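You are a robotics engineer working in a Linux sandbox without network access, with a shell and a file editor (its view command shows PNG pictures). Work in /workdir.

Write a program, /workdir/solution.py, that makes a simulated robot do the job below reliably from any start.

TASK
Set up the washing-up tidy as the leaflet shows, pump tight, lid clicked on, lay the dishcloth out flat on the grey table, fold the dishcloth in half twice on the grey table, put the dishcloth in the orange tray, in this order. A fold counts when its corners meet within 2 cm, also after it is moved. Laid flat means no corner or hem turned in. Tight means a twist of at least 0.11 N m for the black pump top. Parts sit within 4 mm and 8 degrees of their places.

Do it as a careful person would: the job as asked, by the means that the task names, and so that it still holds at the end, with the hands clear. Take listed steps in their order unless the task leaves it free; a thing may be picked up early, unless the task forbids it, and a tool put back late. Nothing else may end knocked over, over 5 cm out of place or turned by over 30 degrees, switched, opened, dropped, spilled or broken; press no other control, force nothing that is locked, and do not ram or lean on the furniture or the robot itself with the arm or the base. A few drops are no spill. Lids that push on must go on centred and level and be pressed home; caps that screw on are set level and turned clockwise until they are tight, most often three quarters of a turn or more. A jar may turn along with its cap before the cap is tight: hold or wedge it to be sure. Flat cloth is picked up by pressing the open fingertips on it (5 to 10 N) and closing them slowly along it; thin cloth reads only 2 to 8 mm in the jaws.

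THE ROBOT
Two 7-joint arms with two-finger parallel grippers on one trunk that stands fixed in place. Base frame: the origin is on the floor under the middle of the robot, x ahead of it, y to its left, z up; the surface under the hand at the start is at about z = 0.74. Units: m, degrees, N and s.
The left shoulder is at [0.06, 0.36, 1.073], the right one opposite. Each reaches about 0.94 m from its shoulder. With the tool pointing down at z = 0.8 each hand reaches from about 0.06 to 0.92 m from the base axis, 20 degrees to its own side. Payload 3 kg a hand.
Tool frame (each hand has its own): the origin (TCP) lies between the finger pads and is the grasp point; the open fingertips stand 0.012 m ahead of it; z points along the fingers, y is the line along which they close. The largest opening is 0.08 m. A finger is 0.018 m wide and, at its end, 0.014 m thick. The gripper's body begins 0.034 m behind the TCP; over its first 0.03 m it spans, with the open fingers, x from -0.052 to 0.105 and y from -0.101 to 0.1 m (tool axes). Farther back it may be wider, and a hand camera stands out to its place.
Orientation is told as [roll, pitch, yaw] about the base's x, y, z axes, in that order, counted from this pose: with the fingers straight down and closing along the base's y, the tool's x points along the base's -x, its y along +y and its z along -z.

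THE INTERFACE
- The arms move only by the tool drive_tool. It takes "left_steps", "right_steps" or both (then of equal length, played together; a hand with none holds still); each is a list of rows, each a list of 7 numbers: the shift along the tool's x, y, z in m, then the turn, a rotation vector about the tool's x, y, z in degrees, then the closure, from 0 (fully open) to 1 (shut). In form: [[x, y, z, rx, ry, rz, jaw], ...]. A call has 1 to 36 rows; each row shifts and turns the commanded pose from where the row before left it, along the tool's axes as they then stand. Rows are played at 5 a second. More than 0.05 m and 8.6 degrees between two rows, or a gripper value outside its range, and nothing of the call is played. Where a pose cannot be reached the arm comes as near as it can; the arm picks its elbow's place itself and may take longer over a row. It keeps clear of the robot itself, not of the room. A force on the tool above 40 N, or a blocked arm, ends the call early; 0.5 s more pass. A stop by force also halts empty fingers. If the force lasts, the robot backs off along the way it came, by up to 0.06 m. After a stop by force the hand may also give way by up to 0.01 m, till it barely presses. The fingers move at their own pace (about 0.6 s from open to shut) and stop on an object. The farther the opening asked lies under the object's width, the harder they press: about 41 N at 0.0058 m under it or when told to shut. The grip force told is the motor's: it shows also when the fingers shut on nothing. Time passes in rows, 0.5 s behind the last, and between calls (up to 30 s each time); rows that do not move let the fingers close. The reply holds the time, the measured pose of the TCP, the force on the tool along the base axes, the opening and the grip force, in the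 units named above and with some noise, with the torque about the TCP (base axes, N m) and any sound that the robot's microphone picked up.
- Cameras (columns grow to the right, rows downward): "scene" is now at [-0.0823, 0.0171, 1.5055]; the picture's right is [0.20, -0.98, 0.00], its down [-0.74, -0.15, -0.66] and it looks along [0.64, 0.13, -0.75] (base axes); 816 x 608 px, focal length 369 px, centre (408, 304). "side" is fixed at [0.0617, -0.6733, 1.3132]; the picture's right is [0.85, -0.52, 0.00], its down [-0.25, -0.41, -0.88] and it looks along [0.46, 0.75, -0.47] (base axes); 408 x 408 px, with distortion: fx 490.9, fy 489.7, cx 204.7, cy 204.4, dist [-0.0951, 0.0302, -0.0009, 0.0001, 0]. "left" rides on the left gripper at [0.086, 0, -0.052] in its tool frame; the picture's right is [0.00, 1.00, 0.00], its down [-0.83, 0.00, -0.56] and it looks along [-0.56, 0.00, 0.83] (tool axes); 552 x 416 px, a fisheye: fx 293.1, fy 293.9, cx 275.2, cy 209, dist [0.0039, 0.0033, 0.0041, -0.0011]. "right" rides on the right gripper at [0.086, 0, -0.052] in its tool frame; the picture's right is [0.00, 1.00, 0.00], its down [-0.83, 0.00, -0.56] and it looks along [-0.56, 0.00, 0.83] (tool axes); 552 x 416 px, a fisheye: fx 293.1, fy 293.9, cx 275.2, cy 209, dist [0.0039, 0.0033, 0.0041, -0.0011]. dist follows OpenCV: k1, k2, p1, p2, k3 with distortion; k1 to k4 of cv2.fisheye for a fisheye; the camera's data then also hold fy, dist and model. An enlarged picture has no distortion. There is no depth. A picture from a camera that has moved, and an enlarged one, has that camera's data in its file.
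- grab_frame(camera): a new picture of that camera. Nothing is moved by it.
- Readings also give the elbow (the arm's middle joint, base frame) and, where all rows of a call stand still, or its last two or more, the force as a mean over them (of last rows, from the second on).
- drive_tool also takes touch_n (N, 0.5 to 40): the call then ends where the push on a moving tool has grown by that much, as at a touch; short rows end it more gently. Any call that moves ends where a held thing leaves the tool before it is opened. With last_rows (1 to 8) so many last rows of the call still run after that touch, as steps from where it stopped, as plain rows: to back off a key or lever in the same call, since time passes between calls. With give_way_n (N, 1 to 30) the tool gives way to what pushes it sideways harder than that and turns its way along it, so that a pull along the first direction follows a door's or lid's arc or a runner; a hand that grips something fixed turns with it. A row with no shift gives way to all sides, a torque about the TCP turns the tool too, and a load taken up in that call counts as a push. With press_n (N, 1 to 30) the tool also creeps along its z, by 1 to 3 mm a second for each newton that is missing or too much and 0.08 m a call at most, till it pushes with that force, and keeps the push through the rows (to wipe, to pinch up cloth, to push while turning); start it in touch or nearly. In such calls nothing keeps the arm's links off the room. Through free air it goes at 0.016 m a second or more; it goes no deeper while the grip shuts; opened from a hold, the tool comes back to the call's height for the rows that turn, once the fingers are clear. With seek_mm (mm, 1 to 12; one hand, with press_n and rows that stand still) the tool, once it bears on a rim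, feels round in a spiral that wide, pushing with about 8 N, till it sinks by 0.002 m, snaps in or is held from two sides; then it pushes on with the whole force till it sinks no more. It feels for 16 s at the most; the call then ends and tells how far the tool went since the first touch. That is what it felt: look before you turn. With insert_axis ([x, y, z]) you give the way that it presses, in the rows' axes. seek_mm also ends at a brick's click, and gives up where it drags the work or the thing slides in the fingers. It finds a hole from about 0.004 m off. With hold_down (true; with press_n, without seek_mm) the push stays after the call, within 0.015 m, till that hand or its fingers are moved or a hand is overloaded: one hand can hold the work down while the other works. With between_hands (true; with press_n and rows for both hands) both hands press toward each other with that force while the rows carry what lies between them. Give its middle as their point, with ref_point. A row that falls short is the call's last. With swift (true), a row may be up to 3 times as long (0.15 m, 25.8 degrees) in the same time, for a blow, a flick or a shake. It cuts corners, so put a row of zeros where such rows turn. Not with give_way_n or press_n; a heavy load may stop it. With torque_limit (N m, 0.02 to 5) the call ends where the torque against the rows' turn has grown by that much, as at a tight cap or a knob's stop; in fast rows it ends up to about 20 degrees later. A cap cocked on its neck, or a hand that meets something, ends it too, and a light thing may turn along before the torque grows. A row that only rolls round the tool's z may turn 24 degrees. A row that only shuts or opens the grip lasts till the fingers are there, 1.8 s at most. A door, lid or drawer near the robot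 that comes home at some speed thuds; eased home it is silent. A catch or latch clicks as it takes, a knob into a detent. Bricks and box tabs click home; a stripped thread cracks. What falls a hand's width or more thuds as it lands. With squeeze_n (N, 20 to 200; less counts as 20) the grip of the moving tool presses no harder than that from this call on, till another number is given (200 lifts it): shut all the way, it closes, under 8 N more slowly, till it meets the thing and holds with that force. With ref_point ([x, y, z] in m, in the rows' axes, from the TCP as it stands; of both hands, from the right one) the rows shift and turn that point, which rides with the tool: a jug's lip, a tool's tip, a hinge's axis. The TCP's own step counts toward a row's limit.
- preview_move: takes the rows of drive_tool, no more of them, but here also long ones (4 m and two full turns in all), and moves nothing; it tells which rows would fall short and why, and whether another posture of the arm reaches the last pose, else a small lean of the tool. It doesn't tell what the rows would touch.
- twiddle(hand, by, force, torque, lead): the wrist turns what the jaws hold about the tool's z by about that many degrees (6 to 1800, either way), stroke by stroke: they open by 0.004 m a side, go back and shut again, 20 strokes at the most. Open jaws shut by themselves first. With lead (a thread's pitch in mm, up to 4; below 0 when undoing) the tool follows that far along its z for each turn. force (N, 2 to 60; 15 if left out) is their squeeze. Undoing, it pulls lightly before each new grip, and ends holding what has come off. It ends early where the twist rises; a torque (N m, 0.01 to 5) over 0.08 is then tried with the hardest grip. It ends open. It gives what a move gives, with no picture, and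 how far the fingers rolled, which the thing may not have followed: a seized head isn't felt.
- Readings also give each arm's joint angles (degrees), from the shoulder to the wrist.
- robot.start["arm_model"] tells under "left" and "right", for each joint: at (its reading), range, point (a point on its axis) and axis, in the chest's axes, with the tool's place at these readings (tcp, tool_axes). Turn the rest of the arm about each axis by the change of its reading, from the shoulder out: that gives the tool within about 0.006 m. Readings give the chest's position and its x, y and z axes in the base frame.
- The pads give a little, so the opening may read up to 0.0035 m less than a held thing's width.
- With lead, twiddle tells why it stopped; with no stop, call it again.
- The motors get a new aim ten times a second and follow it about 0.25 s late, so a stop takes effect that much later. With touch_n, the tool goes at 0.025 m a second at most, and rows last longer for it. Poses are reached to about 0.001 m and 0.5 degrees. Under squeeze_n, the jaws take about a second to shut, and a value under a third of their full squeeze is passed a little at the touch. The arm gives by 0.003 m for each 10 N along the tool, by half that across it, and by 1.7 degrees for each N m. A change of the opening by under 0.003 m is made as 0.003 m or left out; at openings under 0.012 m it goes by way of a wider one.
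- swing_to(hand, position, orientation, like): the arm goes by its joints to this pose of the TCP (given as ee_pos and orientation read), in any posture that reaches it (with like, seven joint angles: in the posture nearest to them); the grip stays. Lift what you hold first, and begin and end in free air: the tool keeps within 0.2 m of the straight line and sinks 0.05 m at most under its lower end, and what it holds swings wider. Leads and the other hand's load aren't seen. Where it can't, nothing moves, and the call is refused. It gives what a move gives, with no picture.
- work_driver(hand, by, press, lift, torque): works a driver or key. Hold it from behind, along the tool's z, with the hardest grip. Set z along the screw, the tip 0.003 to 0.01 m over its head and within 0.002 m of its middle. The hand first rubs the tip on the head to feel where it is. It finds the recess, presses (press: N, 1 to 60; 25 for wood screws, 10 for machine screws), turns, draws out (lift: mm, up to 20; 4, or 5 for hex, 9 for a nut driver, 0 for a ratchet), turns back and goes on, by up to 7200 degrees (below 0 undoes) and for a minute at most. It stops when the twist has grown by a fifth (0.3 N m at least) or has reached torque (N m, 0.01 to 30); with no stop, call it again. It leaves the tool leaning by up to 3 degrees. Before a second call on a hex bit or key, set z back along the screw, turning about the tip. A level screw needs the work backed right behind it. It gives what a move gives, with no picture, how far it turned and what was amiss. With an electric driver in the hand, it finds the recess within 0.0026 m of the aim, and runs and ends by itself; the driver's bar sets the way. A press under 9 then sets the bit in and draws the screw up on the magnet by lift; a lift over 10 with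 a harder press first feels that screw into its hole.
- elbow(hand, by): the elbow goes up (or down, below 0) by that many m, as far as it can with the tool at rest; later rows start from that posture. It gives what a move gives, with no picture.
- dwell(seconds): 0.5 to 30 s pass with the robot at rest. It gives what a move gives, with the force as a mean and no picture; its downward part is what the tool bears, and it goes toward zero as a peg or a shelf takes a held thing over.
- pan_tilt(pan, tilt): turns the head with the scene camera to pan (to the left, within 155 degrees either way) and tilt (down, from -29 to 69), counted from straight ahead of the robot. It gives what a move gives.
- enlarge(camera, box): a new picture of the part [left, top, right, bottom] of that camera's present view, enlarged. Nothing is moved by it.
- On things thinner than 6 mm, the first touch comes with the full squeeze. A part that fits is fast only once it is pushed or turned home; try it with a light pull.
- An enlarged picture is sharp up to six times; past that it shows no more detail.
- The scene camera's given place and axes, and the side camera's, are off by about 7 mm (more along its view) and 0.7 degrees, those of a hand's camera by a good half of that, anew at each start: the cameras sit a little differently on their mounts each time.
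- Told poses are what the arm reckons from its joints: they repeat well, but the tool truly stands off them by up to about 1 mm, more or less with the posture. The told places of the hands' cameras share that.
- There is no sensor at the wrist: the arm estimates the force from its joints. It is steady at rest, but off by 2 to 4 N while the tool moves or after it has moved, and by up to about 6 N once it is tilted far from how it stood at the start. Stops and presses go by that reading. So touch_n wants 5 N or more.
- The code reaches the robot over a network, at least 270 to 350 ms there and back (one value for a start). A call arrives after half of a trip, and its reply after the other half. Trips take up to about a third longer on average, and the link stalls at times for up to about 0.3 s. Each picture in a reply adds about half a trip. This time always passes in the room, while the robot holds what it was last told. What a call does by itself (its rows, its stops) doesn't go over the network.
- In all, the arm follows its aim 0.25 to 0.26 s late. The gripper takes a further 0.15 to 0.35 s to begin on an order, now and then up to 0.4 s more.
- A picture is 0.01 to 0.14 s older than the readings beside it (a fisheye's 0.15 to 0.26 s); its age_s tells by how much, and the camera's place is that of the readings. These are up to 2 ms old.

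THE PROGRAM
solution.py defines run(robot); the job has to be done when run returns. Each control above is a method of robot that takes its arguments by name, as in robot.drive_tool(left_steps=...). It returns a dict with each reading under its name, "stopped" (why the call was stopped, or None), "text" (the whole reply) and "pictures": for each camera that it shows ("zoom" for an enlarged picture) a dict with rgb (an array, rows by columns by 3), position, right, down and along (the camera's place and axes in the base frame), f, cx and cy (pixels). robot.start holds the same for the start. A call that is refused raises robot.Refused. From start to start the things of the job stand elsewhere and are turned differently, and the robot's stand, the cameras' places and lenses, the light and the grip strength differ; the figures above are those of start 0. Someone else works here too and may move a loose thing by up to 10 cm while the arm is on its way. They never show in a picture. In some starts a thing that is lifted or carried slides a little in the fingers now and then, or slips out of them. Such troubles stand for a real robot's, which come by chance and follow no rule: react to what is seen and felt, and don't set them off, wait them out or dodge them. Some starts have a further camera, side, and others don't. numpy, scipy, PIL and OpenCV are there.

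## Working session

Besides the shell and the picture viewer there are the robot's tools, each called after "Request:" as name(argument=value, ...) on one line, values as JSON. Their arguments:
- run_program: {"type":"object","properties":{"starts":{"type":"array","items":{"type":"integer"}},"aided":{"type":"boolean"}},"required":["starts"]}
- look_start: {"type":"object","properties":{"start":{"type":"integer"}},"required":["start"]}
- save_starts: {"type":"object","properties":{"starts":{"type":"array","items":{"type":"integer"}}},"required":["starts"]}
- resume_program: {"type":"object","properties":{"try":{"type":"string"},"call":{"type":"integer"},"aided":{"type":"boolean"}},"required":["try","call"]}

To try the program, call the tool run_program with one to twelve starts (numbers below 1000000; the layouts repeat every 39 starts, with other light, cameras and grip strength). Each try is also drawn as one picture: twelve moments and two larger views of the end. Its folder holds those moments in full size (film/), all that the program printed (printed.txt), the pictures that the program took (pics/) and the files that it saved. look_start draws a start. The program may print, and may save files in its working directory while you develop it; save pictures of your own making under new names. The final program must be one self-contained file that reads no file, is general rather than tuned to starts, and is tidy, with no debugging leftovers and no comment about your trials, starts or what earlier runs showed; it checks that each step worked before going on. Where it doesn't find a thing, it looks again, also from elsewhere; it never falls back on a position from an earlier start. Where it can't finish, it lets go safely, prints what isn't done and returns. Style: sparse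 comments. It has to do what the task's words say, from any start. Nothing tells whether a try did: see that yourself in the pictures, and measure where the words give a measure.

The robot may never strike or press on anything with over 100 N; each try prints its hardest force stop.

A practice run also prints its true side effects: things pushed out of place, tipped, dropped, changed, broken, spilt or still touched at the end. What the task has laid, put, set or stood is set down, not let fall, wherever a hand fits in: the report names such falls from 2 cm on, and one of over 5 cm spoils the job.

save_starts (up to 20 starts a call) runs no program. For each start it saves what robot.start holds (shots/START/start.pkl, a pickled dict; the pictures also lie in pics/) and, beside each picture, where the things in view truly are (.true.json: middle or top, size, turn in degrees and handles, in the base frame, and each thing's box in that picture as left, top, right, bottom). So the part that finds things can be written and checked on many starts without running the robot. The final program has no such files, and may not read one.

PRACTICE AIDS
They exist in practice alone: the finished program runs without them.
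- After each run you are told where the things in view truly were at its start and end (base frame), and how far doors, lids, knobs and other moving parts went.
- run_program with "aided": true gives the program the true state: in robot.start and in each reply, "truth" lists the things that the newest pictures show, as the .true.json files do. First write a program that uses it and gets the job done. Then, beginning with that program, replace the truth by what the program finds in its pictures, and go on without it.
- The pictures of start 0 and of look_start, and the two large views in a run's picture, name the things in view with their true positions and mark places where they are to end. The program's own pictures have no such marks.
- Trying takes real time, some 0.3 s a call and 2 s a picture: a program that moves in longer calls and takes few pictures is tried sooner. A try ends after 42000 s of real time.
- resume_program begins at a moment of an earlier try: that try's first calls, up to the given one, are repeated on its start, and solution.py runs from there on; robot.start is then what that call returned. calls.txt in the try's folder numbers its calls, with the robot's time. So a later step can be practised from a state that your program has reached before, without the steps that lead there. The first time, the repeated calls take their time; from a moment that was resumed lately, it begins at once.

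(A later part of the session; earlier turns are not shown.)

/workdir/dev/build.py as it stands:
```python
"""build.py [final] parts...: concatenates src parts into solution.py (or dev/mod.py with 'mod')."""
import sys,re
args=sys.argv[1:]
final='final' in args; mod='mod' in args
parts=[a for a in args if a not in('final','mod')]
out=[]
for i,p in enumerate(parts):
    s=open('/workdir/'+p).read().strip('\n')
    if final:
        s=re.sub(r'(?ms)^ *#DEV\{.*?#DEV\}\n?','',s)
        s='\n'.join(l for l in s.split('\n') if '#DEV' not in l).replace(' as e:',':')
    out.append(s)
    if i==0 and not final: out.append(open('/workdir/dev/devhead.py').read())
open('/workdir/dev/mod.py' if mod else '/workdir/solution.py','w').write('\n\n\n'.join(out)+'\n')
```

```bash
cd /workdir && cat src/d_parts.py && cat dev/r_asm.py dev/devhead.py
```

```text
# ---------------------------------------------------------------- seeing the parts

def hoop(radius, z, x=0.0, count=24):
    return radius * heading(np.arange(count) * 360 / count) + (x, 0, z)


def frame(length, width, z, count=40):
    square = hoop(1, 0, count=count)
    return square / np.abs(square).max(-1, keepdims=True) * (length / 2, width / 2, 0) + z * UP


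def edge(bright, dark, weight=1.0):
    return [('contrast', bright, weight / 2), ('contrast', dark, -weight / 2)]


def rim(radius, z):
    return edge(hoop(radius, z, count=36), np.vstack([hoop(radius - 0.003, z), hoop(radius + 0.003, z)]), 1.5)


# How each thing looks: (map, points in the thing's frame, weight).
LOOKS = {
    'base': [('wood', frame(0.206, 0.07, 0.022), 0.5), ('wood', frame(0.236, 0.1, 0.01), -0.3),
             *edge(*(np.vstack([hoop(r + side, 0.022, x) for x, r in WELLS.values()]) for side in (0.0013, -0.0013)))],
    'bottle': [('red', hoop(0.019, 0.076), 0.5), ('dark', hoop(0.006, 0.0993), 0.3), *edge(hoop(0.0117, 0.0993), hoop(0.009, 0.0993))],
    'dish': [('cream', hoop(0.0265, 0.028), 0.3), ('wood', hoop(0.032, 0.028), -0.1), *rim(0.0265, 0.028)],
    'tin': [('cream', hoop(0.012, 0.075), -0.3), ('dark', hoop(0.012, 0.075), 0.2), *rim(0.0205, 0.075)],
    'lid': [('wood', hoop(0.02, 0.017), 0.7), ('wood', hoop(0.028, 0.012), -0.5), ('dark', hoop(0.008, 0.017), -0.5),
            *edge(hoop(0.0212, 0.017), hoop(0.0238, 0.017))],
    'brush': [('wood', np.vstack([hoop(0.02, 0.022), hoop(0.013, 0.053)]), 0.7), ('wood', hoop(0.031, 0.02), -0.5), ('red', hoop(0.013, 0.053), -0.5),
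              *edge(hoop(0.0142, 0.052), hoop(0.0172, 0.052), 0.7), *edge(hoop(0.0212, 0.026), hoop(0.0245, 0.026), 0.4)],
    'block': [('wood', frame(0.043, 0.043, 0.056), 0.7), ('wood', frame(0.064, 0.064, 0.04), -0.4), ('dark', hoop(0.0015, 0.056), 0.3),
              *edge(frame(0.0454, 0.0454, 0.056), frame(0.0506, 0.0506, 0.056))],
    'pump head': [('black', np.vstack([hoop(0.012, 0.054, count=8), hoop(0.012, 0.063, count=8), hoop(0.005, 0.086, count=6)]), 0.6),
                  ('black', lattice([0.016, 0.023, 0.03], [0], [0.086]), 0.15)],
    'tray': [('wood', frame(0.18, 0.23, 0.022), 1), ('wood', frame(0.21, 0.26, 0.012), -0.5), *edge(frame(0.187, 0.237, 0.022, 80), frame(0.193, 0.243, 0.022, 80), 0.5)]}
LOOKS['pump'] = LOOKS['pump head'] + [('contrast', lattice([0], [0], np.linspace(0.003, 0.035, 8)), 0.25)]
LOOKS.update({name + ' well': edge(hoop(r + 0.0013, 0.022, count=48), hoop(r - 0.0013, 0.022, count=48)) for name, (_, r) in WELLS.items()})
# Cylinders whose outlines show: (foot, axis, radius, length, weight), with a negative weight for a bright one.
SHAPES = {'pump head': [((0, 0, 0.0503), UP, 0.0166, 0.0157, 0.5), ((0, 0, 0.081), UP, 0.0094, 0.0085, 0.35), ((0.008, 0, 0.0862), heading(0), 0.004, 0.0255, 0.45)]}
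SHAPES['pump'] = SHAPES['pump head'] + [((0, 0, 0), UP, 0.003, 0.045, -0.4)]
YAW_STEPS = {'base': np.arange(0, 360, 4.0), 'block': np.arange(0, 90, 10.0), 'tray': np.arange(0, 180, 5.0)}
LEAST_FIT = {'base': 0.6, 'bottle': 0.8, 'dish': 0.6, 'tin': 0.55, 'lid': 0.6, 'block': 0.6, 'brush': 0.45, 'pump': 0.95, 'tray': 0.7}


def outline(eye, foot, axis, radius, low, high):
    """Points round a cylinder as it shows from `eye`, for many poses at once."""
    height = ((eye - foot) * axis).sum(-1, keepdims=True)
    near = eye - foot - height * axis
    graze = np.arccos(np.minimum(radius / norm(near), 1))[:, None]
    arc, line = np.linspace(-0.8, 0.8, int(2 + 500 * radius)), np.linspace(low, high, int(3 + 200 * (high - low)))[1:-1]
    ends = [np.where(facing, np.pi + (np.pi - graze) * arc, graze * arc) for facing in (height < low, height > high)]
    angles = np.hstack(ends + [side * graze * np.ones_like(line) for side in (1, -1)])[..., None]
    along = vec(np.full_like(arc, low), np.full_like(arc, high), line, line)[:, None]
    near, axis = unit(near)[:, None], axis[:, None]
    return foot[:, None] + along * axis + radius * (np.cos(angles) * near + np.sin(angles) * np.cross(axis, near))


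def shades(rgb):
    return np.log(cv2.GaussianBlur(rgb, (0, 0), 0.7) + 4)


class Sight(View):
    """A picture turned into maps of what its pixels look like; `grey` is the table's shade."""

    def __init__(self, picture, holder, mount, grey):
        super().__init__(picture, holder, mount)
        shade = shades(self.rgb) - grey
        red, _, blue = np.moveaxis(cv2.GaussianBlur(shade - shade[..., 1:2], (0, 0), 1), -1, 0)
        light, pixels = shade.mean(-1), self.focal[0] / (self.pos[2] - TABLE - 0.02)
        ramp = lambda value, low, high: np.clip((value - low) / (high - low), 0, 1).astype(np.float32)
        smooth = cv2.GaussianBlur(light, (0, 0), 0.0006 * pixels)
        around = np.minimum(cv2.morphologyEx(smooth, cv2.MORPH_CLOSE, np.ones((int(0.075 * pixels),) * 2, np.uint8)), 0)
        self.maps = {'light': light.astype(np.float32), 'wood': ramp(red - blue, 0.15, 0.3), 'red': ramp(red, 0.24, 0.32), 'dark': ramp(-light, 0.4, 0.8),
                     'cream': ramp(red - blue, 0.02, 0.1), 'black': ramp(around - light, 0.3, 0.7) * ramp(np.hypot(red, blue), 0.25, 0.12),
                     'contrast': np.tanh((smooth - cv2.GaussianBlur(light, (0, 0), 0.003 * pixels)) / 0.1).astype(np.float32)}

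    def match(self, name, pos, axes):
        """How well the thing would fit at each of these poses."""
        looks = [(kind, points @ np.swapaxes(axes, -1, -2) + pos[:, None], weight) for kind, points, weight in LOOKS[name]]
        for foot, axis, radius, length, weight in SHAPES.get(name, ()):
            looks += edge(*(outline(self.pos, pos + axes @ foot, axes @ axis, radius + d, -d, length + d) for d in (0.0012, -0.0012)), weight)
        return sum(weight * self.sample(points, self.maps[kind]).mean(-1) for kind, points, weight in looks)


def scan(name, sights, centre, half, turns, taken=(), lift=0.0, slack=0.006):
    """The free pose on a grid that fits best, where each picture may be off by `slack`."""
    step = 0.002
    grid, planes, best = ground_grid(centre, half, step), {}, (-99, None)
    barred = -9.0 * (clearance(taken, balls(grid.reshape(-1, 3) + 0.005 * UP)[:, None]) < 0.008).reshape(grid.shape[:2])
    size = 2 * int(max(norm(points).max() for _, points, _ in LOOKS[name]) / step) + 5
    for axes in turns:
        kernels = {}
        for kind, points, weight in LOOKS[name]:
            for x, y, z in points @ axes.T:
                kernel = kernels.setdefault((kind, round((z + lift) / 0.004) * 0.004), np.zeros((size, size), np.float32))
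                kernel[size // 2 - round(x / step), size // 2 - round(y / step)] += weight / len(points)
        total = barred
        for n, sight in enumerate(sights):
            fit = 0
            for (kind, z), kernel in kernels.items():
                if (n, kind, z) not in planes:
                    planes[n, kind, z] = sight.sample(ground_grid(centre + z * UP, half + size // 2 * step, step), sight.maps[kind])
                fit = fit + cv2.matchTemplate(planes[n, kind, z], kernel, cv2.TM_CCORR)
            total = total + cv2.dilate(fit, disc(round(slack / step))) + 0.05 * fit
        if total.max() > best[0]:
            best = total.max(), Pose(grid[np.unravel_index(total.argmax(), total.shape)] + lift * UP, axes)
    return best[1]


def settle(name, sights, pose, reach, turn=0.0):
    """The pose nearby that fits best, and how well it fits."""
    random, pivot = np.random.default_rng(0), COLLAR * UP * (name == 'pump')
    if name == 'pump' and not lies(pose):
        name = 'pump head'
    spread, count = vec(reach, reach, turn), 500 if turn else 250
    tries = spread * random.uniform(-1, 1, (6 * count, 3))
    for _ in range(9):
        axes = spin(tries[:, 2:] * UP) @ pose.axes
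        pos = on(pose, pivot) + tries * (1, 1, 0) - axes @ pivot
        fit = np.mean([sight.match(name, pos, axes) for sight in sights], 0)
        best, spread = tries[np.argsort(-fit)[:10]], spread * 0.6
        tries = np.vstack([best, np.repeat(best, count // 10, 0) + spread * random.normal(0, 0.25, (count, 3))])
    return Pose(pos[fit.argmax()], axes[fit.argmax()]), fit.max()


def lies(pose):
    return pose.axes[2, 2] < 0.7


def lying(collar, yaw, side, tipped):
    """A pump with its head toward `yaw` and its spout to one side; it rests on its collar or has tipped onto its head."""
    tilt, roll, height = (107.3, 78, 0.0188) if tipped else (90, 66, 0.017)
    axes = spin(yaw * UP) @ spin([0, tilt, 0]) @ spin(side * roll * UP)
    return Pose(at_height(collar, TABLE + height) - COLLAR * axes[:, 2], axes)


def light_steps(sight, start, across, along):
    """Places on a line over the table top, and how the light rises there on most lines beside it."""
    places = start + np.arange(0, 0.3, 0.0005)[:, None] * across
    light = np.median(sight.sample(places[:, None] + np.linspace(0, 1, 60)[:, None] * along, sight.maps['light']), 1)
    return places, ndimage.gaussian_filter1d(light, 2, order=1)


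class Eyes:
    """Finds things with the left hand's camera."""

    def __init__(self, body, room):
        self.body, self.room, self.hand = body, room, body.left
        self.mount, self.grey = np.zeros(6), None

    def look(self, wide=False):
        reply = self.body.call('grab_frame', camera='left') if wide else self.body.call('enlarge', camera='left', box=[110, 0, 440, 295])
        picture = reply['pictures']['left' if wide else 'zoom']
        if self.grey is None:
            view = View(picture)
            self.grey = np.median(view.sample(ground_grid(vec(0.58, 0.22, TABLE), 0.12, 0.005), shades(view.rgb)), (0, 1))
        return Sight(picture, self.hand.axes, self.mount, self.grey)

    def visit(self, target, distance, leans=(0, 10, 20), yaws=np.arange(-180, 180, 15.0)):
        solids = self.room.solids()
        self.hand.other.park(solids)
        self.hand.swing(self.hand.stations(viewpoints(target, distance, leans, yaws), solids, self.hand.gap, 0.0), solids)
        return self.look()

    def explore(self):
        """Finds the table and all that is on it, and how the camera sits on its mount."""
        room = self.room
        first = self.visit(vec(0.48, 0.3, TABLE), 0.5, yaws=(0, -15, 15))
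        self.find_edges(first)
        self.survey(calibrate=True)
        first.correct(self.mount)
        self.find_edges(first)
        outline = Outline(self.find_tray(), vec(room.front + 0.27, room.wall - 0.5, TABLE))
        room.cloth = balls(outline.grid[::25, ::25][outline.mask[::25, ::25] > 0] + 0.008 * UP, 0.02)

    def find_edges(self, sight):
        places, rise = light_steps(sight, vec(0.2, 0.05, TABLE), heading(0), vec(0, 0.45, 0))
        steps = np.flatnonzero((rise > 0.035) & (rise == ndimage.maximum_filter1d(rise, 21)))
        if not len(steps):
            raise Trouble('the front edge of the table is not in view')
        self.room.front = places[steps[-1], 0]
        places, rise = light_steps(sight, vec(self.room.front + 0.02, 0.45, TABLE), heading(90), vec(0.25, 0, 0))
        self.room.wall = places[rise.argmin(), 1] + 0.01
        log('edges %.4f %.4f' % (self.room.front, self.room.wall))  #DEV

    def find_tray(self):
        room = self.room
        centre = room.things['tray'].pos if 'tray' in room.things else vec(room.front + 0.24, room.wall - 0.68, TABLE)
        for yaws in ((-60, -45, -75, -30, -90), (0, -15, 15, 30), (-135, -150, -120)):
            sight = self.visit(centre, 0.5, (0, 10, 20, 30), yaws)
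            pose, fit = settle('tray', [sight], scan('tray', [sight], centre, 0.2, spin(YAW_STEPS['tray'][:, None] * UP), slack=0.002), 0.006, 4)
            told('tray', pose, fit)  #DEV
            if fit > LEAST_FIT['tray']:
                room.things['tray'] = pose
                return sight
        raise Trouble('the tray is not in view')

    def survey(self, calibrate=False):
        """Finds the base and the parts that are not yet in it, from three sides."""
        room = self.room
        lost = [name for name in ('base', 'bottle', 'dish', 'tin', 'lid', 'block', 'brush', 'pump') if name not in room.fitted]
        for inset, yaws in ((0.25, (0, 80, -150)), (0.4, (-45, 45, -110)), (0.18, (-20, 110, -90))):
            centre, sights = vec(room.front + 0.23, room.wall - inset, TABLE), []
            for distance, leans, yaw in zip((0.5, 0.46, 0.46), ((0, 10, 20), (15, 5, 25), (10, 0, 20)), yaws):
                try:
                    sights.append(self.visit(centre, distance, leans, yaw + np.array([0, 15, -15, 30, -30])))
                except Trouble:
                    continue
            if len(sights) < 1 + calibrate:
                continue
            wanted, lost = lost, self.find_parts(sights, lost, centre)
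            if calibrate:
                self.calibrate(sights)
                self.find_parts(sights, [name for name in wanted if name not in lost])
                calibrate = False
            if not lost:
                return
        raise Trouble('cannot find the ' + ', '.join(lost))

    def find_parts(self, sights, names, centre=None):
        """Searches round `centre`, or only refines what is known; gives the names of the things that do not show."""
        room, lost = self.room, []
        taken = [half_space(vec(room.front, 0, 0), vec(1, 0, 0)), half_space(vec(0, room.wall, 0), vec(0, -1, 0))]
        taken += [solid for name, pose in room.things.items() if name not in names + room.fitted for solid in solids_of(name, pose)]
        for name in names:
            if centre is None:
                guesses = [room.things[name]]
            elif name == 'pump':
                guesses = self.pump_guesses(sights, centre, taken, room.things['block'])
            else:
                guesses = [scan(name, sights, centre, 0.29, spin(YAW_STEPS.get(name, np.zeros(1))[:, None] * UP), taken)]
            if name == room.offered:
                guesses += [upright(room.seat(name) + high * UP, yaw) for high in (0, PARTS[name].rim)
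                            for yaw in range(0, 360, 40 if name == 'pump' else 360)]
            found = [settle(name, sights, guess, 0.008, {'base': 4, 'block': 10, 'pump': 20}.get(name, 0)) for guess in guesses]
            fits = [fit / (0.7 if pose.pos[2] > TABLE + 0.003 and not lies(pose) else 1) for pose, fit in found]
            room.things[name] = found[np.argmax(fits)][0]
            told(name, room.things[name], max(fits))  #DEV
            if name == 'base':
                room.move_base(room.things[name])
            if max(fits) < LEAST_FIT[name]:
                lost.append(name)
            else:
                taken += solids_of(name, room.things[name])
        return lost

    @staticmethod
    def pump_guesses(sights, centre, taken, block):
        turns = [lying(centre, yaw, side, False).axes for yaw in range(0, 360, 15) for side in (1, -1)]
        rough = scan('pump', sights, centre, 0.31, turns, taken, 0.017, 0.004)
        return ([lying(on(rough, COLLAR * UP), bearing(rough.axes[:, 2]), side, tipped) for side in (1, -1) for tipped in (False, True)]
                + [upright(block.pos + 0.006 * UP, yaw) for yaw in range(0, 360, 40)])

    def calibrate(self, sights):
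        """The mount for which all pictures agree on where the rims are."""
        things = self.room.things
        rims = {**{name + ' well': (upright(on(things['base'], (x, 0, 0))), 0.022) for name, (x, _) in WELLS.items()},
                **{name: (things[name], ROUND[name][-1][-1]) for name in ('bottle', 'dish', 'tin', 'lid')}}
        heights = np.array([TABLE + top for _, top in rims.values()])
        found = [[settle(name, [sight], pose, 0.012) for name, (pose, _) in rims.items()] for sight in sights]
        pixels = [sight.project(np.array([at_height(pose.pos, z) for (pose, _), z in zip(row, heights)])) for sight, row in zip(sights, found)]
        trust = np.array([[fit > LEAST_FIT.get(name, 0.4) for name, (_, fit) in zip(rims, row)] for row in found])[..., None] + 1e-6

        def misfit(mount):
            for sight in sights:
                sight.correct(mount)
            places = np.array([sight.on_plane(p, heights)[:, :2] for sight, p in zip(sights, pixels)])
            spacing = (norm(places[:, 0] - places[:, 2]) - WELLS['tin'][0] + WELLS['bottle'][0]) * trust[:, 0, 0] * trust[:, 2, 0]
            return vec((trust * (places - (trust * places).sum(0) / trust.sum(0))).ravel() / 0.0004, spacing / 0.0002, mount / usual)

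        usual = np.repeat([0.004, 0.4], 3)
        self.mount = least_squares(misfit, np.zeros(6), x_scale=usual, loss='soft_l1').x
        rest = misfit(self.mount)
        log('mount', self.mount * np.repeat([1000, 1], 3), 'rms %.2f' % np.sqrt(np.mean(rest ** 2)), 'trusted', trust.sum().round())  #DEV

    def confirm(self, name, pose, reach=0.012, turn=0.0, share=1.0, sights=None):
        """The thing's pose, if it is about where it is expected."""
        found, fit = settle(name, sights or [self.look(wide=True)], pose, reach, turn)
        told(name, found, fit, pose)  #DEV
        if fit < share * LEAST_FIT[name] * (0.7 if name == 'pump' and not lies(pose) else 1) or norm(found.pos - pose.pos) > 2 * reach:
            raise Trouble(f'the {name} is not where it was')
        return found
def run(robot):
    body, room = Body(robot), Room()
    eyes = Eyes(body, room)
    try:
        eyes.explore()
        Tidy(body, room, eyes).set_up()
        body.left.park(room.solids())
        print('done')
    except Trouble as e:
        log('FAILED', e); print('FAILED', e)
import os, sys, time, pickle
_LOG = {'f': None, 't0': time.time(), 'n': 0, 'truth': {}, 'rec': []}
def log(*a):
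    if _LOG['f'] is None:
        _LOG['f'] = open('log.txt', 'w', buffering=1) if 'runs' in os.getcwd() else sys.stdout
        np.set_printoptions(precision=4, suppress=True, linewidth=220)
    print(*a, file=_LOG['f'])
def start_no():
    return int(os.getcwd().split('start')[-1].split('_')[0])
def trace(body, control, arguments, reply):
    _LOG['n'] += 1
    for t in reply.get('truth', []) or []:
        _LOG['truth'][t['name']] = t
    opts = {k: (np.round(v, 3).tolist() if isinstance(v, (list, float)) else v) for k, v in arguments.items() if not k.endswith('_steps') and k not in ('like', 'position', 'orientation', 'hand', 'insert_axis')}
    hands = [h for h in (body.left, body.right) if h.name + '_steps' in arguments or arguments.get('hand') == h.name]
    n = [len(v) for k, v in arguments.items() if k.endswith('_steps')][:1]
    known = ('stopped', 'text', 't', 'chest position', 'chest axes', 'head pan, tilt', 'pictures', 'truth', 'taken')
    extra = {k: v for k, v in reply.items() if k not in known and not k.startswith(('left', 'right', 'stopped'))}
    s = ' '.join('%s%s o%s F%s T%s g%.4f' % (h.name[0].upper(), h.pos.tolist(), reply[h.name + '_orientation'], h.force.tolist(), np.round(h.torque, 2).tolist(), h.gap) for h in hands if h.name + '_ee_pos' in reply)
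    extra.update({k[-10:]: v for k, v in reply.items() if k.endswith('mean force') and any(k.startswith(h.name) for h in hands) and 'press_n' in arguments})
    log('  #%d t%.1f %s%s %s %s %s %s' % (_LOG['n'], reply.get('t', -1), control[:5], n or '', opts or '', s.replace(', ', ','), 'STOP:' + reply['stopped'].split('; the comm')[0].replace('stopped in ', '').replace('the force on the tool changed by as much as was asked', 'touch') if reply.get('stopped') else '', extra or ''))
    _LOG['rec'].append((control, arguments, {k: v for k, v in reply.items() if k != 'pictures'}))
    if 'runs' in os.getcwd():
        with open('rec.pkl', 'ab') as f: pickle.dump(_LOG['rec'][-1], f)
def resumed(robot):
    """Fills in what a resumed start lacks; tells whether this is a resumed run."""
    if 'arm_model' in robot.start and robot.start.get('t', 0) == 0: return False
    s = pickle.load(open('/workdir/shots/0/start.pkl', 'rb'))
    log('resumed with', [k for k in robot.start if not k.startswith(('left', 'right'))])
    robot.start.setdefault('arm_model', s['arm_model'])
    return True
```

```bash
cd /workdir && cat src/f_tidy.py
```

```text
# ---------------------------------------------------------------- setting up the tidy

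YAWS = np.arange(-180, 180, 10.0)
RISE = 0.12
PROBES = np.array(sorted((0.0013 * (i * heading(0) + j * heading(60)) for i, j in lattice(range(-4, 5), range(-4, 5))), key=lambda p: norm(p * (1, 1.3, 0))))[1:31]


def holder_of(name):
    return STACKED[name][0] if name in STACKED else 'base'


def tool_on(pose, grip):
    return Pose(on(pose, grip.pos), pose.axes @ grip.axes)


def collar_yaws(pump):
    level = bearing(np.cross(UP, pump.axes[:, 2]) @ pump.axes) + 90
    return (level, level + 180) if lies(pump) else YAWS[np.abs(wrap(YAWS, 180)) <= 40]


class Tidy:
    """The left hand sets up the tidy. A grip is the tool's pose in the frame of the part."""

    def __init__(self, body, room, eyes):
        self.body, self.room, self.eyes, self.hand = body, room, eyes, body.left
        self.origin, self.failures = None, 0

    def set_up(self):
        for name in PARTS:
            self.insist(self.fit, name)
            if name == 'pump':
                self.insist(self.screw_down)
        self.insist(self.click_lid)

    def insist(self, step, *arguments):
        for self.failures in range(6):
            try:
                return step(*arguments)
            except Trouble as trouble:
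                log('TROUBLE', trouble)  #DEV
                self.withdraw()
                if self.failures == 5:
                    raise trouble
                self.eyes.survey()

    def withdraw(self):
        """Sets down what is held where it came from, lets go and lifts the hand."""
        hand = self.hand
        if self.origin:
            hand.set_gap(0)
        if self.origin and hand.gap > 0.003:
            hand.move(at_height(hand.pos, max(hand.pos[2], TABLE + 0.17)))
            hand.swing([self.origin], self.room.solids())
            self.lower(self.origin.pos, 0.01)
        self.let_go()
        hand.move(at_height(hand.pos, max(hand.pos[2], TABLE + 0.2)), step=0.02)

    def reach(self, pos, axes=None):
        if self.hand.move(pos, axes, touch_n=8)['stopped']:
            raise Trouble('something is in the way')

    def lower(self, pos, slowly):
        """Goes down till the held part bears; gives how far above `pos` that is."""
        if not self.hand.move(pos + slowly * UP, touch_n=8)['stopped']:
            self.hand.move(pos - 0.006 * UP, touch_n=6, step=0.005)
        log('   short by %.4f' % (self.hand.pos[2] - pos[2]))  #DEV
        return self.hand.pos[2] - pos[2]

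    def feel_in(self, pos, rim):
        """Tries places round `pos`, lifting in between so as to drag nothing, till the part goes into its seat."""
        hand = self.hand
        level = hand.pos[2]
        for offset in PROBES @ spin(bearing(hand.axes[:, 1]) * UP - 90 * UP).T:
            stops = [at_height(hand.aim.pos, level + 0.0025)] + [at_height(pos + offset, level + z) for z in (0.0025, 0.0025, 0, -0.0025, -0.005, -0.007)]
            self.body.play({hand: [(stop, hand.aim.axes, hand.jaw) for stop in stops]}, touch_n=6)
            if hand.pos[2] < level - min(0.4 * rim, 0.004):
                return self.lower(pos + offset, min(hand.pos[2] - pos[2], 0.004))
        return level - pos[2]

    def let_go(self):
        """Opens a little; at the height of the pump, wide enough to clear its spout."""
        hand = self.hand
        hand.move(hand.pos + 0.0005 * UP)
        hand.set_gap(OPEN if hand.pos[2] > TABLE + 0.1 else min(hand.gap + 0.011, OPEN))
        self.origin, hand.load = None, np.zeros((0, 4))

    def picks(self, name, grips, width):
        pose = self.room.things[name]
        options = [(*tool_on(pose, grip), 0, grip) for grip in grips]
        return self.hand.stations(options, self.room.solids(name), width + 0.02, RISE, 0.0015, near=solids_of(name, pose))

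    def puts(self, name, grip):
        room, holder, seat = self.room, holder_of(name), self.room.seat(name)
        options = [(*tool_on(upright(seat, yaw), grip), 0, grip) for yaw in YAWS]
        gap, rise = (OPEN, 0.09) if name == 'pump' else (PARTS[name].width + 0.008, TABLE + 0.12 - seat[2])
        return self.hand.stations(options, room.solids(name, holder), gap, rise, 0.0015, near=solids_of(holder, room.things[holder]))

    def plan(self, name):
        """Stations at the part with a grip that also serves at its seat, and how awkward the best is."""
        pose, part, best = self.room.things[name], PARTS[name], (99, None)
        for rank, lean in enumerate((45, 55, 35, 65) if lies(pose) else (0, 10, 20, 30, 40, 50, 60)):
            for pitch, height in lattice(list({lean, -lean}), part.grips):
                extra = rank + 30 * (height - part.grips[0])
                if extra + 0.5 > best[0]:
                    continue
                if name in ('dish', 'lid', 'pump') and not lies(pose):
                    height += 0.009 * np.sin(np.radians(lean)) + 0.004 * (name == 'pump')
                picks = self.picks(name, [Pose(height * UP, tool_axes(yaw, pitch)) for yaw in (collar_yaws(pose) if name == 'pump' else YAWS)], part.width)
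                puts = picks and self.puts(name, picks[0].tag)
                if puts and extra + picks[0].cost + puts[0].cost < best[0]:
                    best = extra + picks[0].cost + puts[0].cost, picks
                    log('PLAN', name, round(best[0], 1), pitch, round(height, 4), 'room %.4f %.4f' % (picks[0].room, puts[0].room))  #DEV
        return best

    def pick(self, name, stations, width):
        hand, room = self.hand, self.room
        if not stations:
            raise Trouble(f'the {name} cannot be reached')
        hand.set_gap(width + 0.02)
        station = hand.swing(stations, room.solids())
        self.reach(station.pos + 0.07 * UP)
        grip = station.tag
        pos, axes = tool_on(self.eyes.confirm(name, room.things[name], turn=10 * (name == 'pump')), grip)
        hand.move(pos + 0.06 * UP, axes)
        self.reach(pos)
        hand.set_gap(0)
        log('   gap', hand.gap)  #DEV
        if abs(hand.gap + 0.0013 - width) > 0.0035:
            raise Trouble(f'the grip on the {name} has missed')
        self.origin = station._replace(pos=pos, axes=axes, above=pos + RISE * UP)
        hand.load = spheres_of(name, Pose(-grip.pos @ grip.axes, grip.axes.T))
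        del room.things[name]
        if hand.move(pos + RISE * UP, step=0.02)['stopped'] or hand.gap < width - 0.008:
            raise Trouble(f'the {name} has slipped')
        return grip

    def fit(self, name):
        hand, room, part = self.hand, self.room, PARTS[name]
        if norm(room.things[name].pos - room.seat(name)) < 0.004:
            return room.fitted.append(name)
        cost, stations = self.plan(name)
        if lies(room.things[name]) and cost > 8 + 3 * self.failures:
            self.lay_pump_free()
            cost, stations = self.plan(name)
        grip = self.pick(name, stations, part.width)
        station = hand.swing(self.puts(name, grip), room.solids(), level=None if name == 'pump' else 12)
        if hand.gap < part.width - 0.008:
            raise Trouble(f'the {name} has slipped')
        seat = self.find_seat(name)
        pos, room.offered, self.body.heard = seat + grip.pos, name, ''
        hand.move(at_height(pos, hand.aim.pos[2]))
        short = self.lower(pos, part.rim + 0.006)
        if 0.55 * part.rim < short < part.rim + 0.008:
            short = self.feel_in(pos, part.rim)
        if short > 0.55 * part.rim:
            raise Trouble(f'the {name} does not go into its place')
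        if name in ('pump', 'lid'):
            hand.press(*((8, 5) if name == 'pump' else (21, 10)))
        self.let_go()
        room.things[name] = upright(at_height(hand.pos, seat[2]), bearing((hand.axes @ grip.axes.T)[:, 0]))
        hand.move(at_height(hand.pos, station.above[2]))
        self.eyes.confirm(name, room.things[name], 0.004, 15 * (name == 'pump'), 0.6)
        room.fitted.append(name)

    def find_seat(self, name):
        room, holder, sights = self.room, holder_of(name), [self.eyes.look(wide=True)]
        if holder != 'base':
            seen = self.eyes.confirm(holder, room.things[holder], share=0.7, sights=sights)
            if name != 'pump' or norm(seen.pos - room.things[holder].pos) > 0.005:
                room.things[holder] = seen
            return room.seat(name)
        room.move_base(self.eyes.confirm('base', room.things['base'], turn=5, share=0.7, sights=sights))
        well, fit = settle(name + ' well', sights, upright(at_height(room.seat(name), TABLE)), 0.002)
        told(name + ' well', well, fit, upright(at_height(room.seat(name), TABLE)))  #DEV
        return well.pos + WELL_FLOOR * UP if fit > 0.35 else room.seat(name)

    def lay_pump_free(self):
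        """A pump that cannot be taken as needed is taken in any other way and laid down in the open."""
        hand, room = self.hand, self.room
        pump = room.things['pump']
        top = bearing(UP @ pump.axes)
        holds = {0.034: [Pose(COLLAR * UP + 0.004 * heading(top), tool_axes(yaw, pitch)) for yaw in collar_yaws(pump) for pitch in range(-120, 121, 15)],
                 0.04: [Pose(0.07 * UP + 0.0165 * side + shift * np.cross(side, UP), np.c_[np.cross(side, axis), axis, -side])
                        for side in heading(top + np.arange(-30, 31, 15)) for axis in (UP, -UP) for shift in (0, 0.005, -0.005)],
                 0.006: [Pose(z * UP + 0.003 * side, spin(pitch * np.cross(side, UP)) @ np.c_[axis, np.cross(axis, side), -side])
                         for side in heading(top + np.arange(-30, 31, 15)) for axis in (UP, -UP) for z in (0.03, 0.015) for pitch in (0, 17, -17, 35)]}
        choices = [(self.picks('pump', [g for g in grips if (pump.axes @ g.axes)[2, 2] < -0.75], width), width) for width, grips in holds.items()]
        stations, width = min(choices, key=lambda c: c[0][0].cost + 2 * (c[1] < 0.01) if c[0] else 99)
        grip = self.pick('pump', stations, width)
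        solids = room.solids()[1:]
        spots = lattice(room.front + np.arange(0.09, 0.33, 0.035), room.wall - np.arange(0.13, 0.5, 0.04), np.arange(0, 360, 30))
        poses = [lying(spot, spot[2], np.sign(pump.axes[2, 1]), False) for spot in spots]
        again = [(*tool_on(pose, Pose(0.062 * UP, tool_axes(yaw, pitch))), 0, pose) for pose in poses
                 if clearance(solids, spheres_of('pump', pose)) > 0.015 for yaw in collar_yaws(pose) for pitch in (45, -45)]
        again = hand.stations(again, room.solids(), 0.054, RISE, 0.0015, keep=150) if again else []
        options = [(*tool_on(s.tag, grip), s.cost + crowding(clearance(solids, spheres_of('pump', s.tag)) / 4), grip) for s in again]
        station = hand.swing(hand.stations(options, solids, width + 0.015, RISE) if options else [], room.solids())
        log('PLAN relay', width, station.pos, round(station.cost, 1))  #DEV
        self.lower(station.pos, 0.008)
        self.let_go()
        hand.move(station.above)
        self.eyes.survey()

    def plan_strokes(self):
        """Stations at the pump from which the hand can turn it clockwise by a quarter turn."""
        hand, room = self.hand, self.room
        pos = room.things['pump'].pos + 0.065 * UP
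        solids, best = room.solids('pump', 'bottle'), (99, None)
        turns = spin(np.r_[0:-91:-10][:, None] * UP)[:, None]
        for rank, pitch in enumerate((0, 15, -15, 30, -30)):
            stations = best[0] > rank + 1 and hand.stations([(pos, tool_axes(yaw, pitch), 0, None) for yaw in YAWS], solids, OPEN, 0.07)
            if not stations:
                continue
            axes = turns @ np.array([s.axes for s in stations])
            q, fine = hand.chain.follow(np.array([s.q for s in stations]), np.broadcast_to(pos, axes.shape[:-1]), axes)
            space = np.minimum(clearance(solids, carried(np.vstack([PALM, finger_spheres(OPEN)]), pos, axes)), clearance(solids, hand.chain.spheres(q)) / 2).min(0)
            cost = (np.array([s.cost for s in stations]) + rank + crowding(space) + 99 * ((space < 0.002) | ~fine.all(0))
                    + np.maximum(15 - hand.chain.leeway(q).min(0), 0) / 5 + np.maximum(45 - q[..., 3].min(0), 0) / 10)
            if cost.min() < best[0]:
                best = cost.min(), [stations[i] for i in np.argsort(cost) if cost[i] < 99]
                log('PLAN strokes', round(best[0], 1), pitch, round(bearing(-best[1][0].axes[:, 0])))  #DEV
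        if not best[1]:
            raise Trouble('there is no room to turn the pump')
        return best[1]

    def stroke(self, station, most, force=0, parts=1):
        """Grips the collar clear of the spout and turns it clockwise by up to `most`; gives the angle and the mean twist."""
        hand, pump = self.hand, self.room.things['pump']
        grip, notch = at_height(pump.pos, station.pos[2]), 2.5
        knuckles = balls(lattice([-0.009, 0, 0.009], [-0.029, 0.029], [-0.012, -0.018, -0.024]), 0.004)
        fingers = np.vstack([finger_spheres(gap) for gap in (0.034, 0.046, 0.058)] + [knuckles, PALM])
        free = clearance(solids_of('pump', pump)[-1:], carried(fingers, grip, spin(np.arange(0, 360, notch)[:, None] * UP) @ station.axes)) > 0.001
        late = lambda turned: next((n for n in range(36) if free[turned - n]), 99)
        most = max(round(most / notch), 1)
        if late(0) > 36:
            raise Trouble('the spout is in the way')
        turn = notch * max(range(1, min(36 - late(0), most) + 1), key=lambda n: 1.01 * n - late(n) * (n < most))
        way = hand.path(grip + 0.012 * UP, spin(-notch * late(0) * UP) @ station.axes, turn=8.4)
        self.body.play({hand: way + hand.path(grip, start=way[-1])})
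        hand.set_gap(0)
        if not 0.03 < hand.gap < 0.0345:
            raise Trouble('the grip on the pump has missed')
        rest, twists = hand.force[2], []
        for _ in range(3 if force > 15 else force > 0):
            if hand.force[2] - rest < force - 2:
                hand.move(hand.aim.pos - GIVE * (force - hand.force[2] + rest) * UP, count=2)
        for _ in range(parts):
            if hand.move(axes=spin(-turn / parts * UP) @ hand.aim.axes, turn=8.4)['stopped']:
                raise Trouble('the pump jams')
            twists.append(hand.torque[2])
        log('   stroke late %.0f turn %.0f force %.0f twist %.2f z %.4f' % (notch * late(0), turn, hand.force[2], np.mean(twists), hand.pos[2]))  #DEV
        self.room.things['pump'] = Pose(pump.pos, spin(-turn * UP) @ pump.axes)
        self.body.play({hand: [(grip, hand.aim.axes, 1), (grip, hand.aim.axes, 0)]})
        return turn, np.mean(twists)

    def find_pump(self, station):
        """Looks at the pump on the bottle; gives how far its spout is anticlockwise of where the leaflet shows it."""
        room, sights = self.room, []
        self.hand.move(station.above)
        for turn in (-80, 0):
            self.hand.move(station.above, spin(turn * UP) @ station.axes, turn=8.4)
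            sights.append(self.eyes.look(wide=True))
        pump = self.eyes.confirm('pump', room.things['pump'], 0.005, 60, sights=sights)
        if norm(pump.pos - room.things['pump'].pos) < 0.004:
            pump = Pose(room.things['pump'].pos, pump.axes)
        room.things['base'] = self.eyes.confirm('base', room.things['base'], turn=8, share=0.5, sights=sights)
        room.things.update(pump=pump, bottle=upright(at_height(pump.pos, TABLE + WELL_FLOOR)))
        return wrap(bearing(pump.axes[:, 0]) - bearing(room.things['base'].axes[:, 0]) + 90)

    def screw_down(self):
        """Pressed into its well, the bottle holds against the twist; unpressed, it turns along till the spout points right."""
        self.hand.set_gap(OPEN)
        station = self.hand.swing(self.plan_strokes(), self.room.solids())
        self.find_pump(station)
        turned = 0
        while turned < 600:
            turned += self.stroke(station, 90, 10 if turned < 400 else 22)[0]
        for force in (30, 31, 32):
            twist = self.stroke(station, 45, force, 6)[1] - self.stroke(station, 45, 0, 6)[1]
            log('   twist %.2f' % twist)  #DEV
            if twist > 0.12:
                break
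        for _ in range(4):
            rest = self.find_pump(station)
            log('   spout off %.0f' % rest)  #DEV
            if abs(rest) < 6:
                break
            rest = rest % 360 - 14 * (rest % 360 > 40)
            while rest > 1.5:
                rest -= self.stroke(station, rest)[0]

    def click_lid(self):
        hand, room = self.hand, self.room
        for force in (30, 35):
            if 'snap' in self.body.heard:
                return
            hand.set_gap(0.012)
            options = [(room.things['lid'].pos + 0.029 * UP, tool_axes(yaw, pitch), abs(pitch) / 10, None) for yaw in YAWS for pitch in (0, 15, -15, 30, -30)]
            station = hand.swing(hand.stations(options, room.solids('lid', 'tin'), 0.012, 0.07), room.solids())
            lid = self.eyes.confirm('lid', room.things['lid'], share=0.6)
            self.lower(lid.pos + 0.029 * UP, 0.01)
            hand.press(force, 12)
            hand.move(station.above)
```

```bash
cd /workdir && ls -t dev/*.py | head -30 && cat dev/x.py && cat dev/bx.sh && ls runs | awk -F_ '{print $1}' | uniq -c | tr '\n' ' '
```

```text
dev/c4.py
dev/c3.py
dev/c1b.py
dev/c2.py
dev/c1.py
dev/mod.py
dev/v24.py
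dev/v9.py
dev/v23.py
dev/q.py
dev/v22.py
dev/v21.py
dev/v20.py
dev/v19.py
dev/tw2.py
dev/v18.py
dev/v17.py
dev/v16.py
dev/v15.py
dev/v14.py
dev/v13.py
dev/v12.py
dev/v11.py
dev/v10.py
dev/p2.py
dev/ds.py
dev/p4.py
dev/p3.py
dev/p1.py
dev/plan_view.py
def run(robot):
    body, room, job = setup(robot)
    left, right = job.hands
    job.lane = 0.0
    try:
        C = state(job, 'fold1')
        a, b = (C[0] + C[3]) / 2, (C[1] + C[2]) / 2
        u = unit(at_height(b - a, 0)); v = np.cross(UP, u); v *= -np.sign(v[0])
        centre = (a + b) / 2 + 0.08 * v
        turn = wrap(-bearing(u), 180)
        slide(job, centre, vec(room.front - 0.02 + norm(b - a) / 2, job.lane, TABLE), turn, 0.002)
        C = state(job, 'turned'); v = spin(turn * UP) @ v
        a, b = sorted([(C[0] + C[3]) / 2, (C[1] + C[2]) / 2], key=lambda p: p[0])
        C = page(job, 'fold2', [a + 0.055 * v], [b + 0.055 * v], 0.275)
        job.survey('fold2', at_height(C.mean(0) + 0.08 * v - vec(0.06, 0, 0), TABLE), 0.34)
        tip = at_height(C.mean(0), TABLE); sides = np.array([0.165 * v, -0.137 * unit(at_height(b - a, 0))])
        turn = wrap(-bearing(sides.sum(0))); new = sides @ spin(turn * UP).T
        slide(job, tip + sides.sum(0) / 2, vec(room.front - 0.032, 0.07, TABLE) + new.sum(0) / 2, turn, 0.005)
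        C = state(job, 'corner')
        home = upright((0.556, -0.181, TABLE), -96)
        room.things.setdefault('tray', upright((0.945, -0.189, TABLE), -90))
        job.slide_tray(home)
        C = carry(job, at_height(C.mean(0), TABLE), home, new)
        job.survey('moved', home.pos, 0.34)
    except Trouble as e:
        print('TROUBLE', e)
    print('ended', time.strftime('%H:%M:%S'))
cd /workdir; python3 dev/build.py src/a_core.py src/b_room.py src/c_view.py dev/aided.py src/e_sheet.py dev/cl4.py dev/x0.py dev/x1.py dev/x2.py dev/x.py; python3 -c "import ast;ast.parse(open('solution.py').read())"; date
      1 002       1 003       1 004       3 005      12 006       4 007       2 008       4 009       8 010       5 011       1 012      12 013      12 014      12 015      12 016       1 017       1 018       1 019       1 020       1 021       1 022       1 023       1 024       1 025      12 026      12 027 
```

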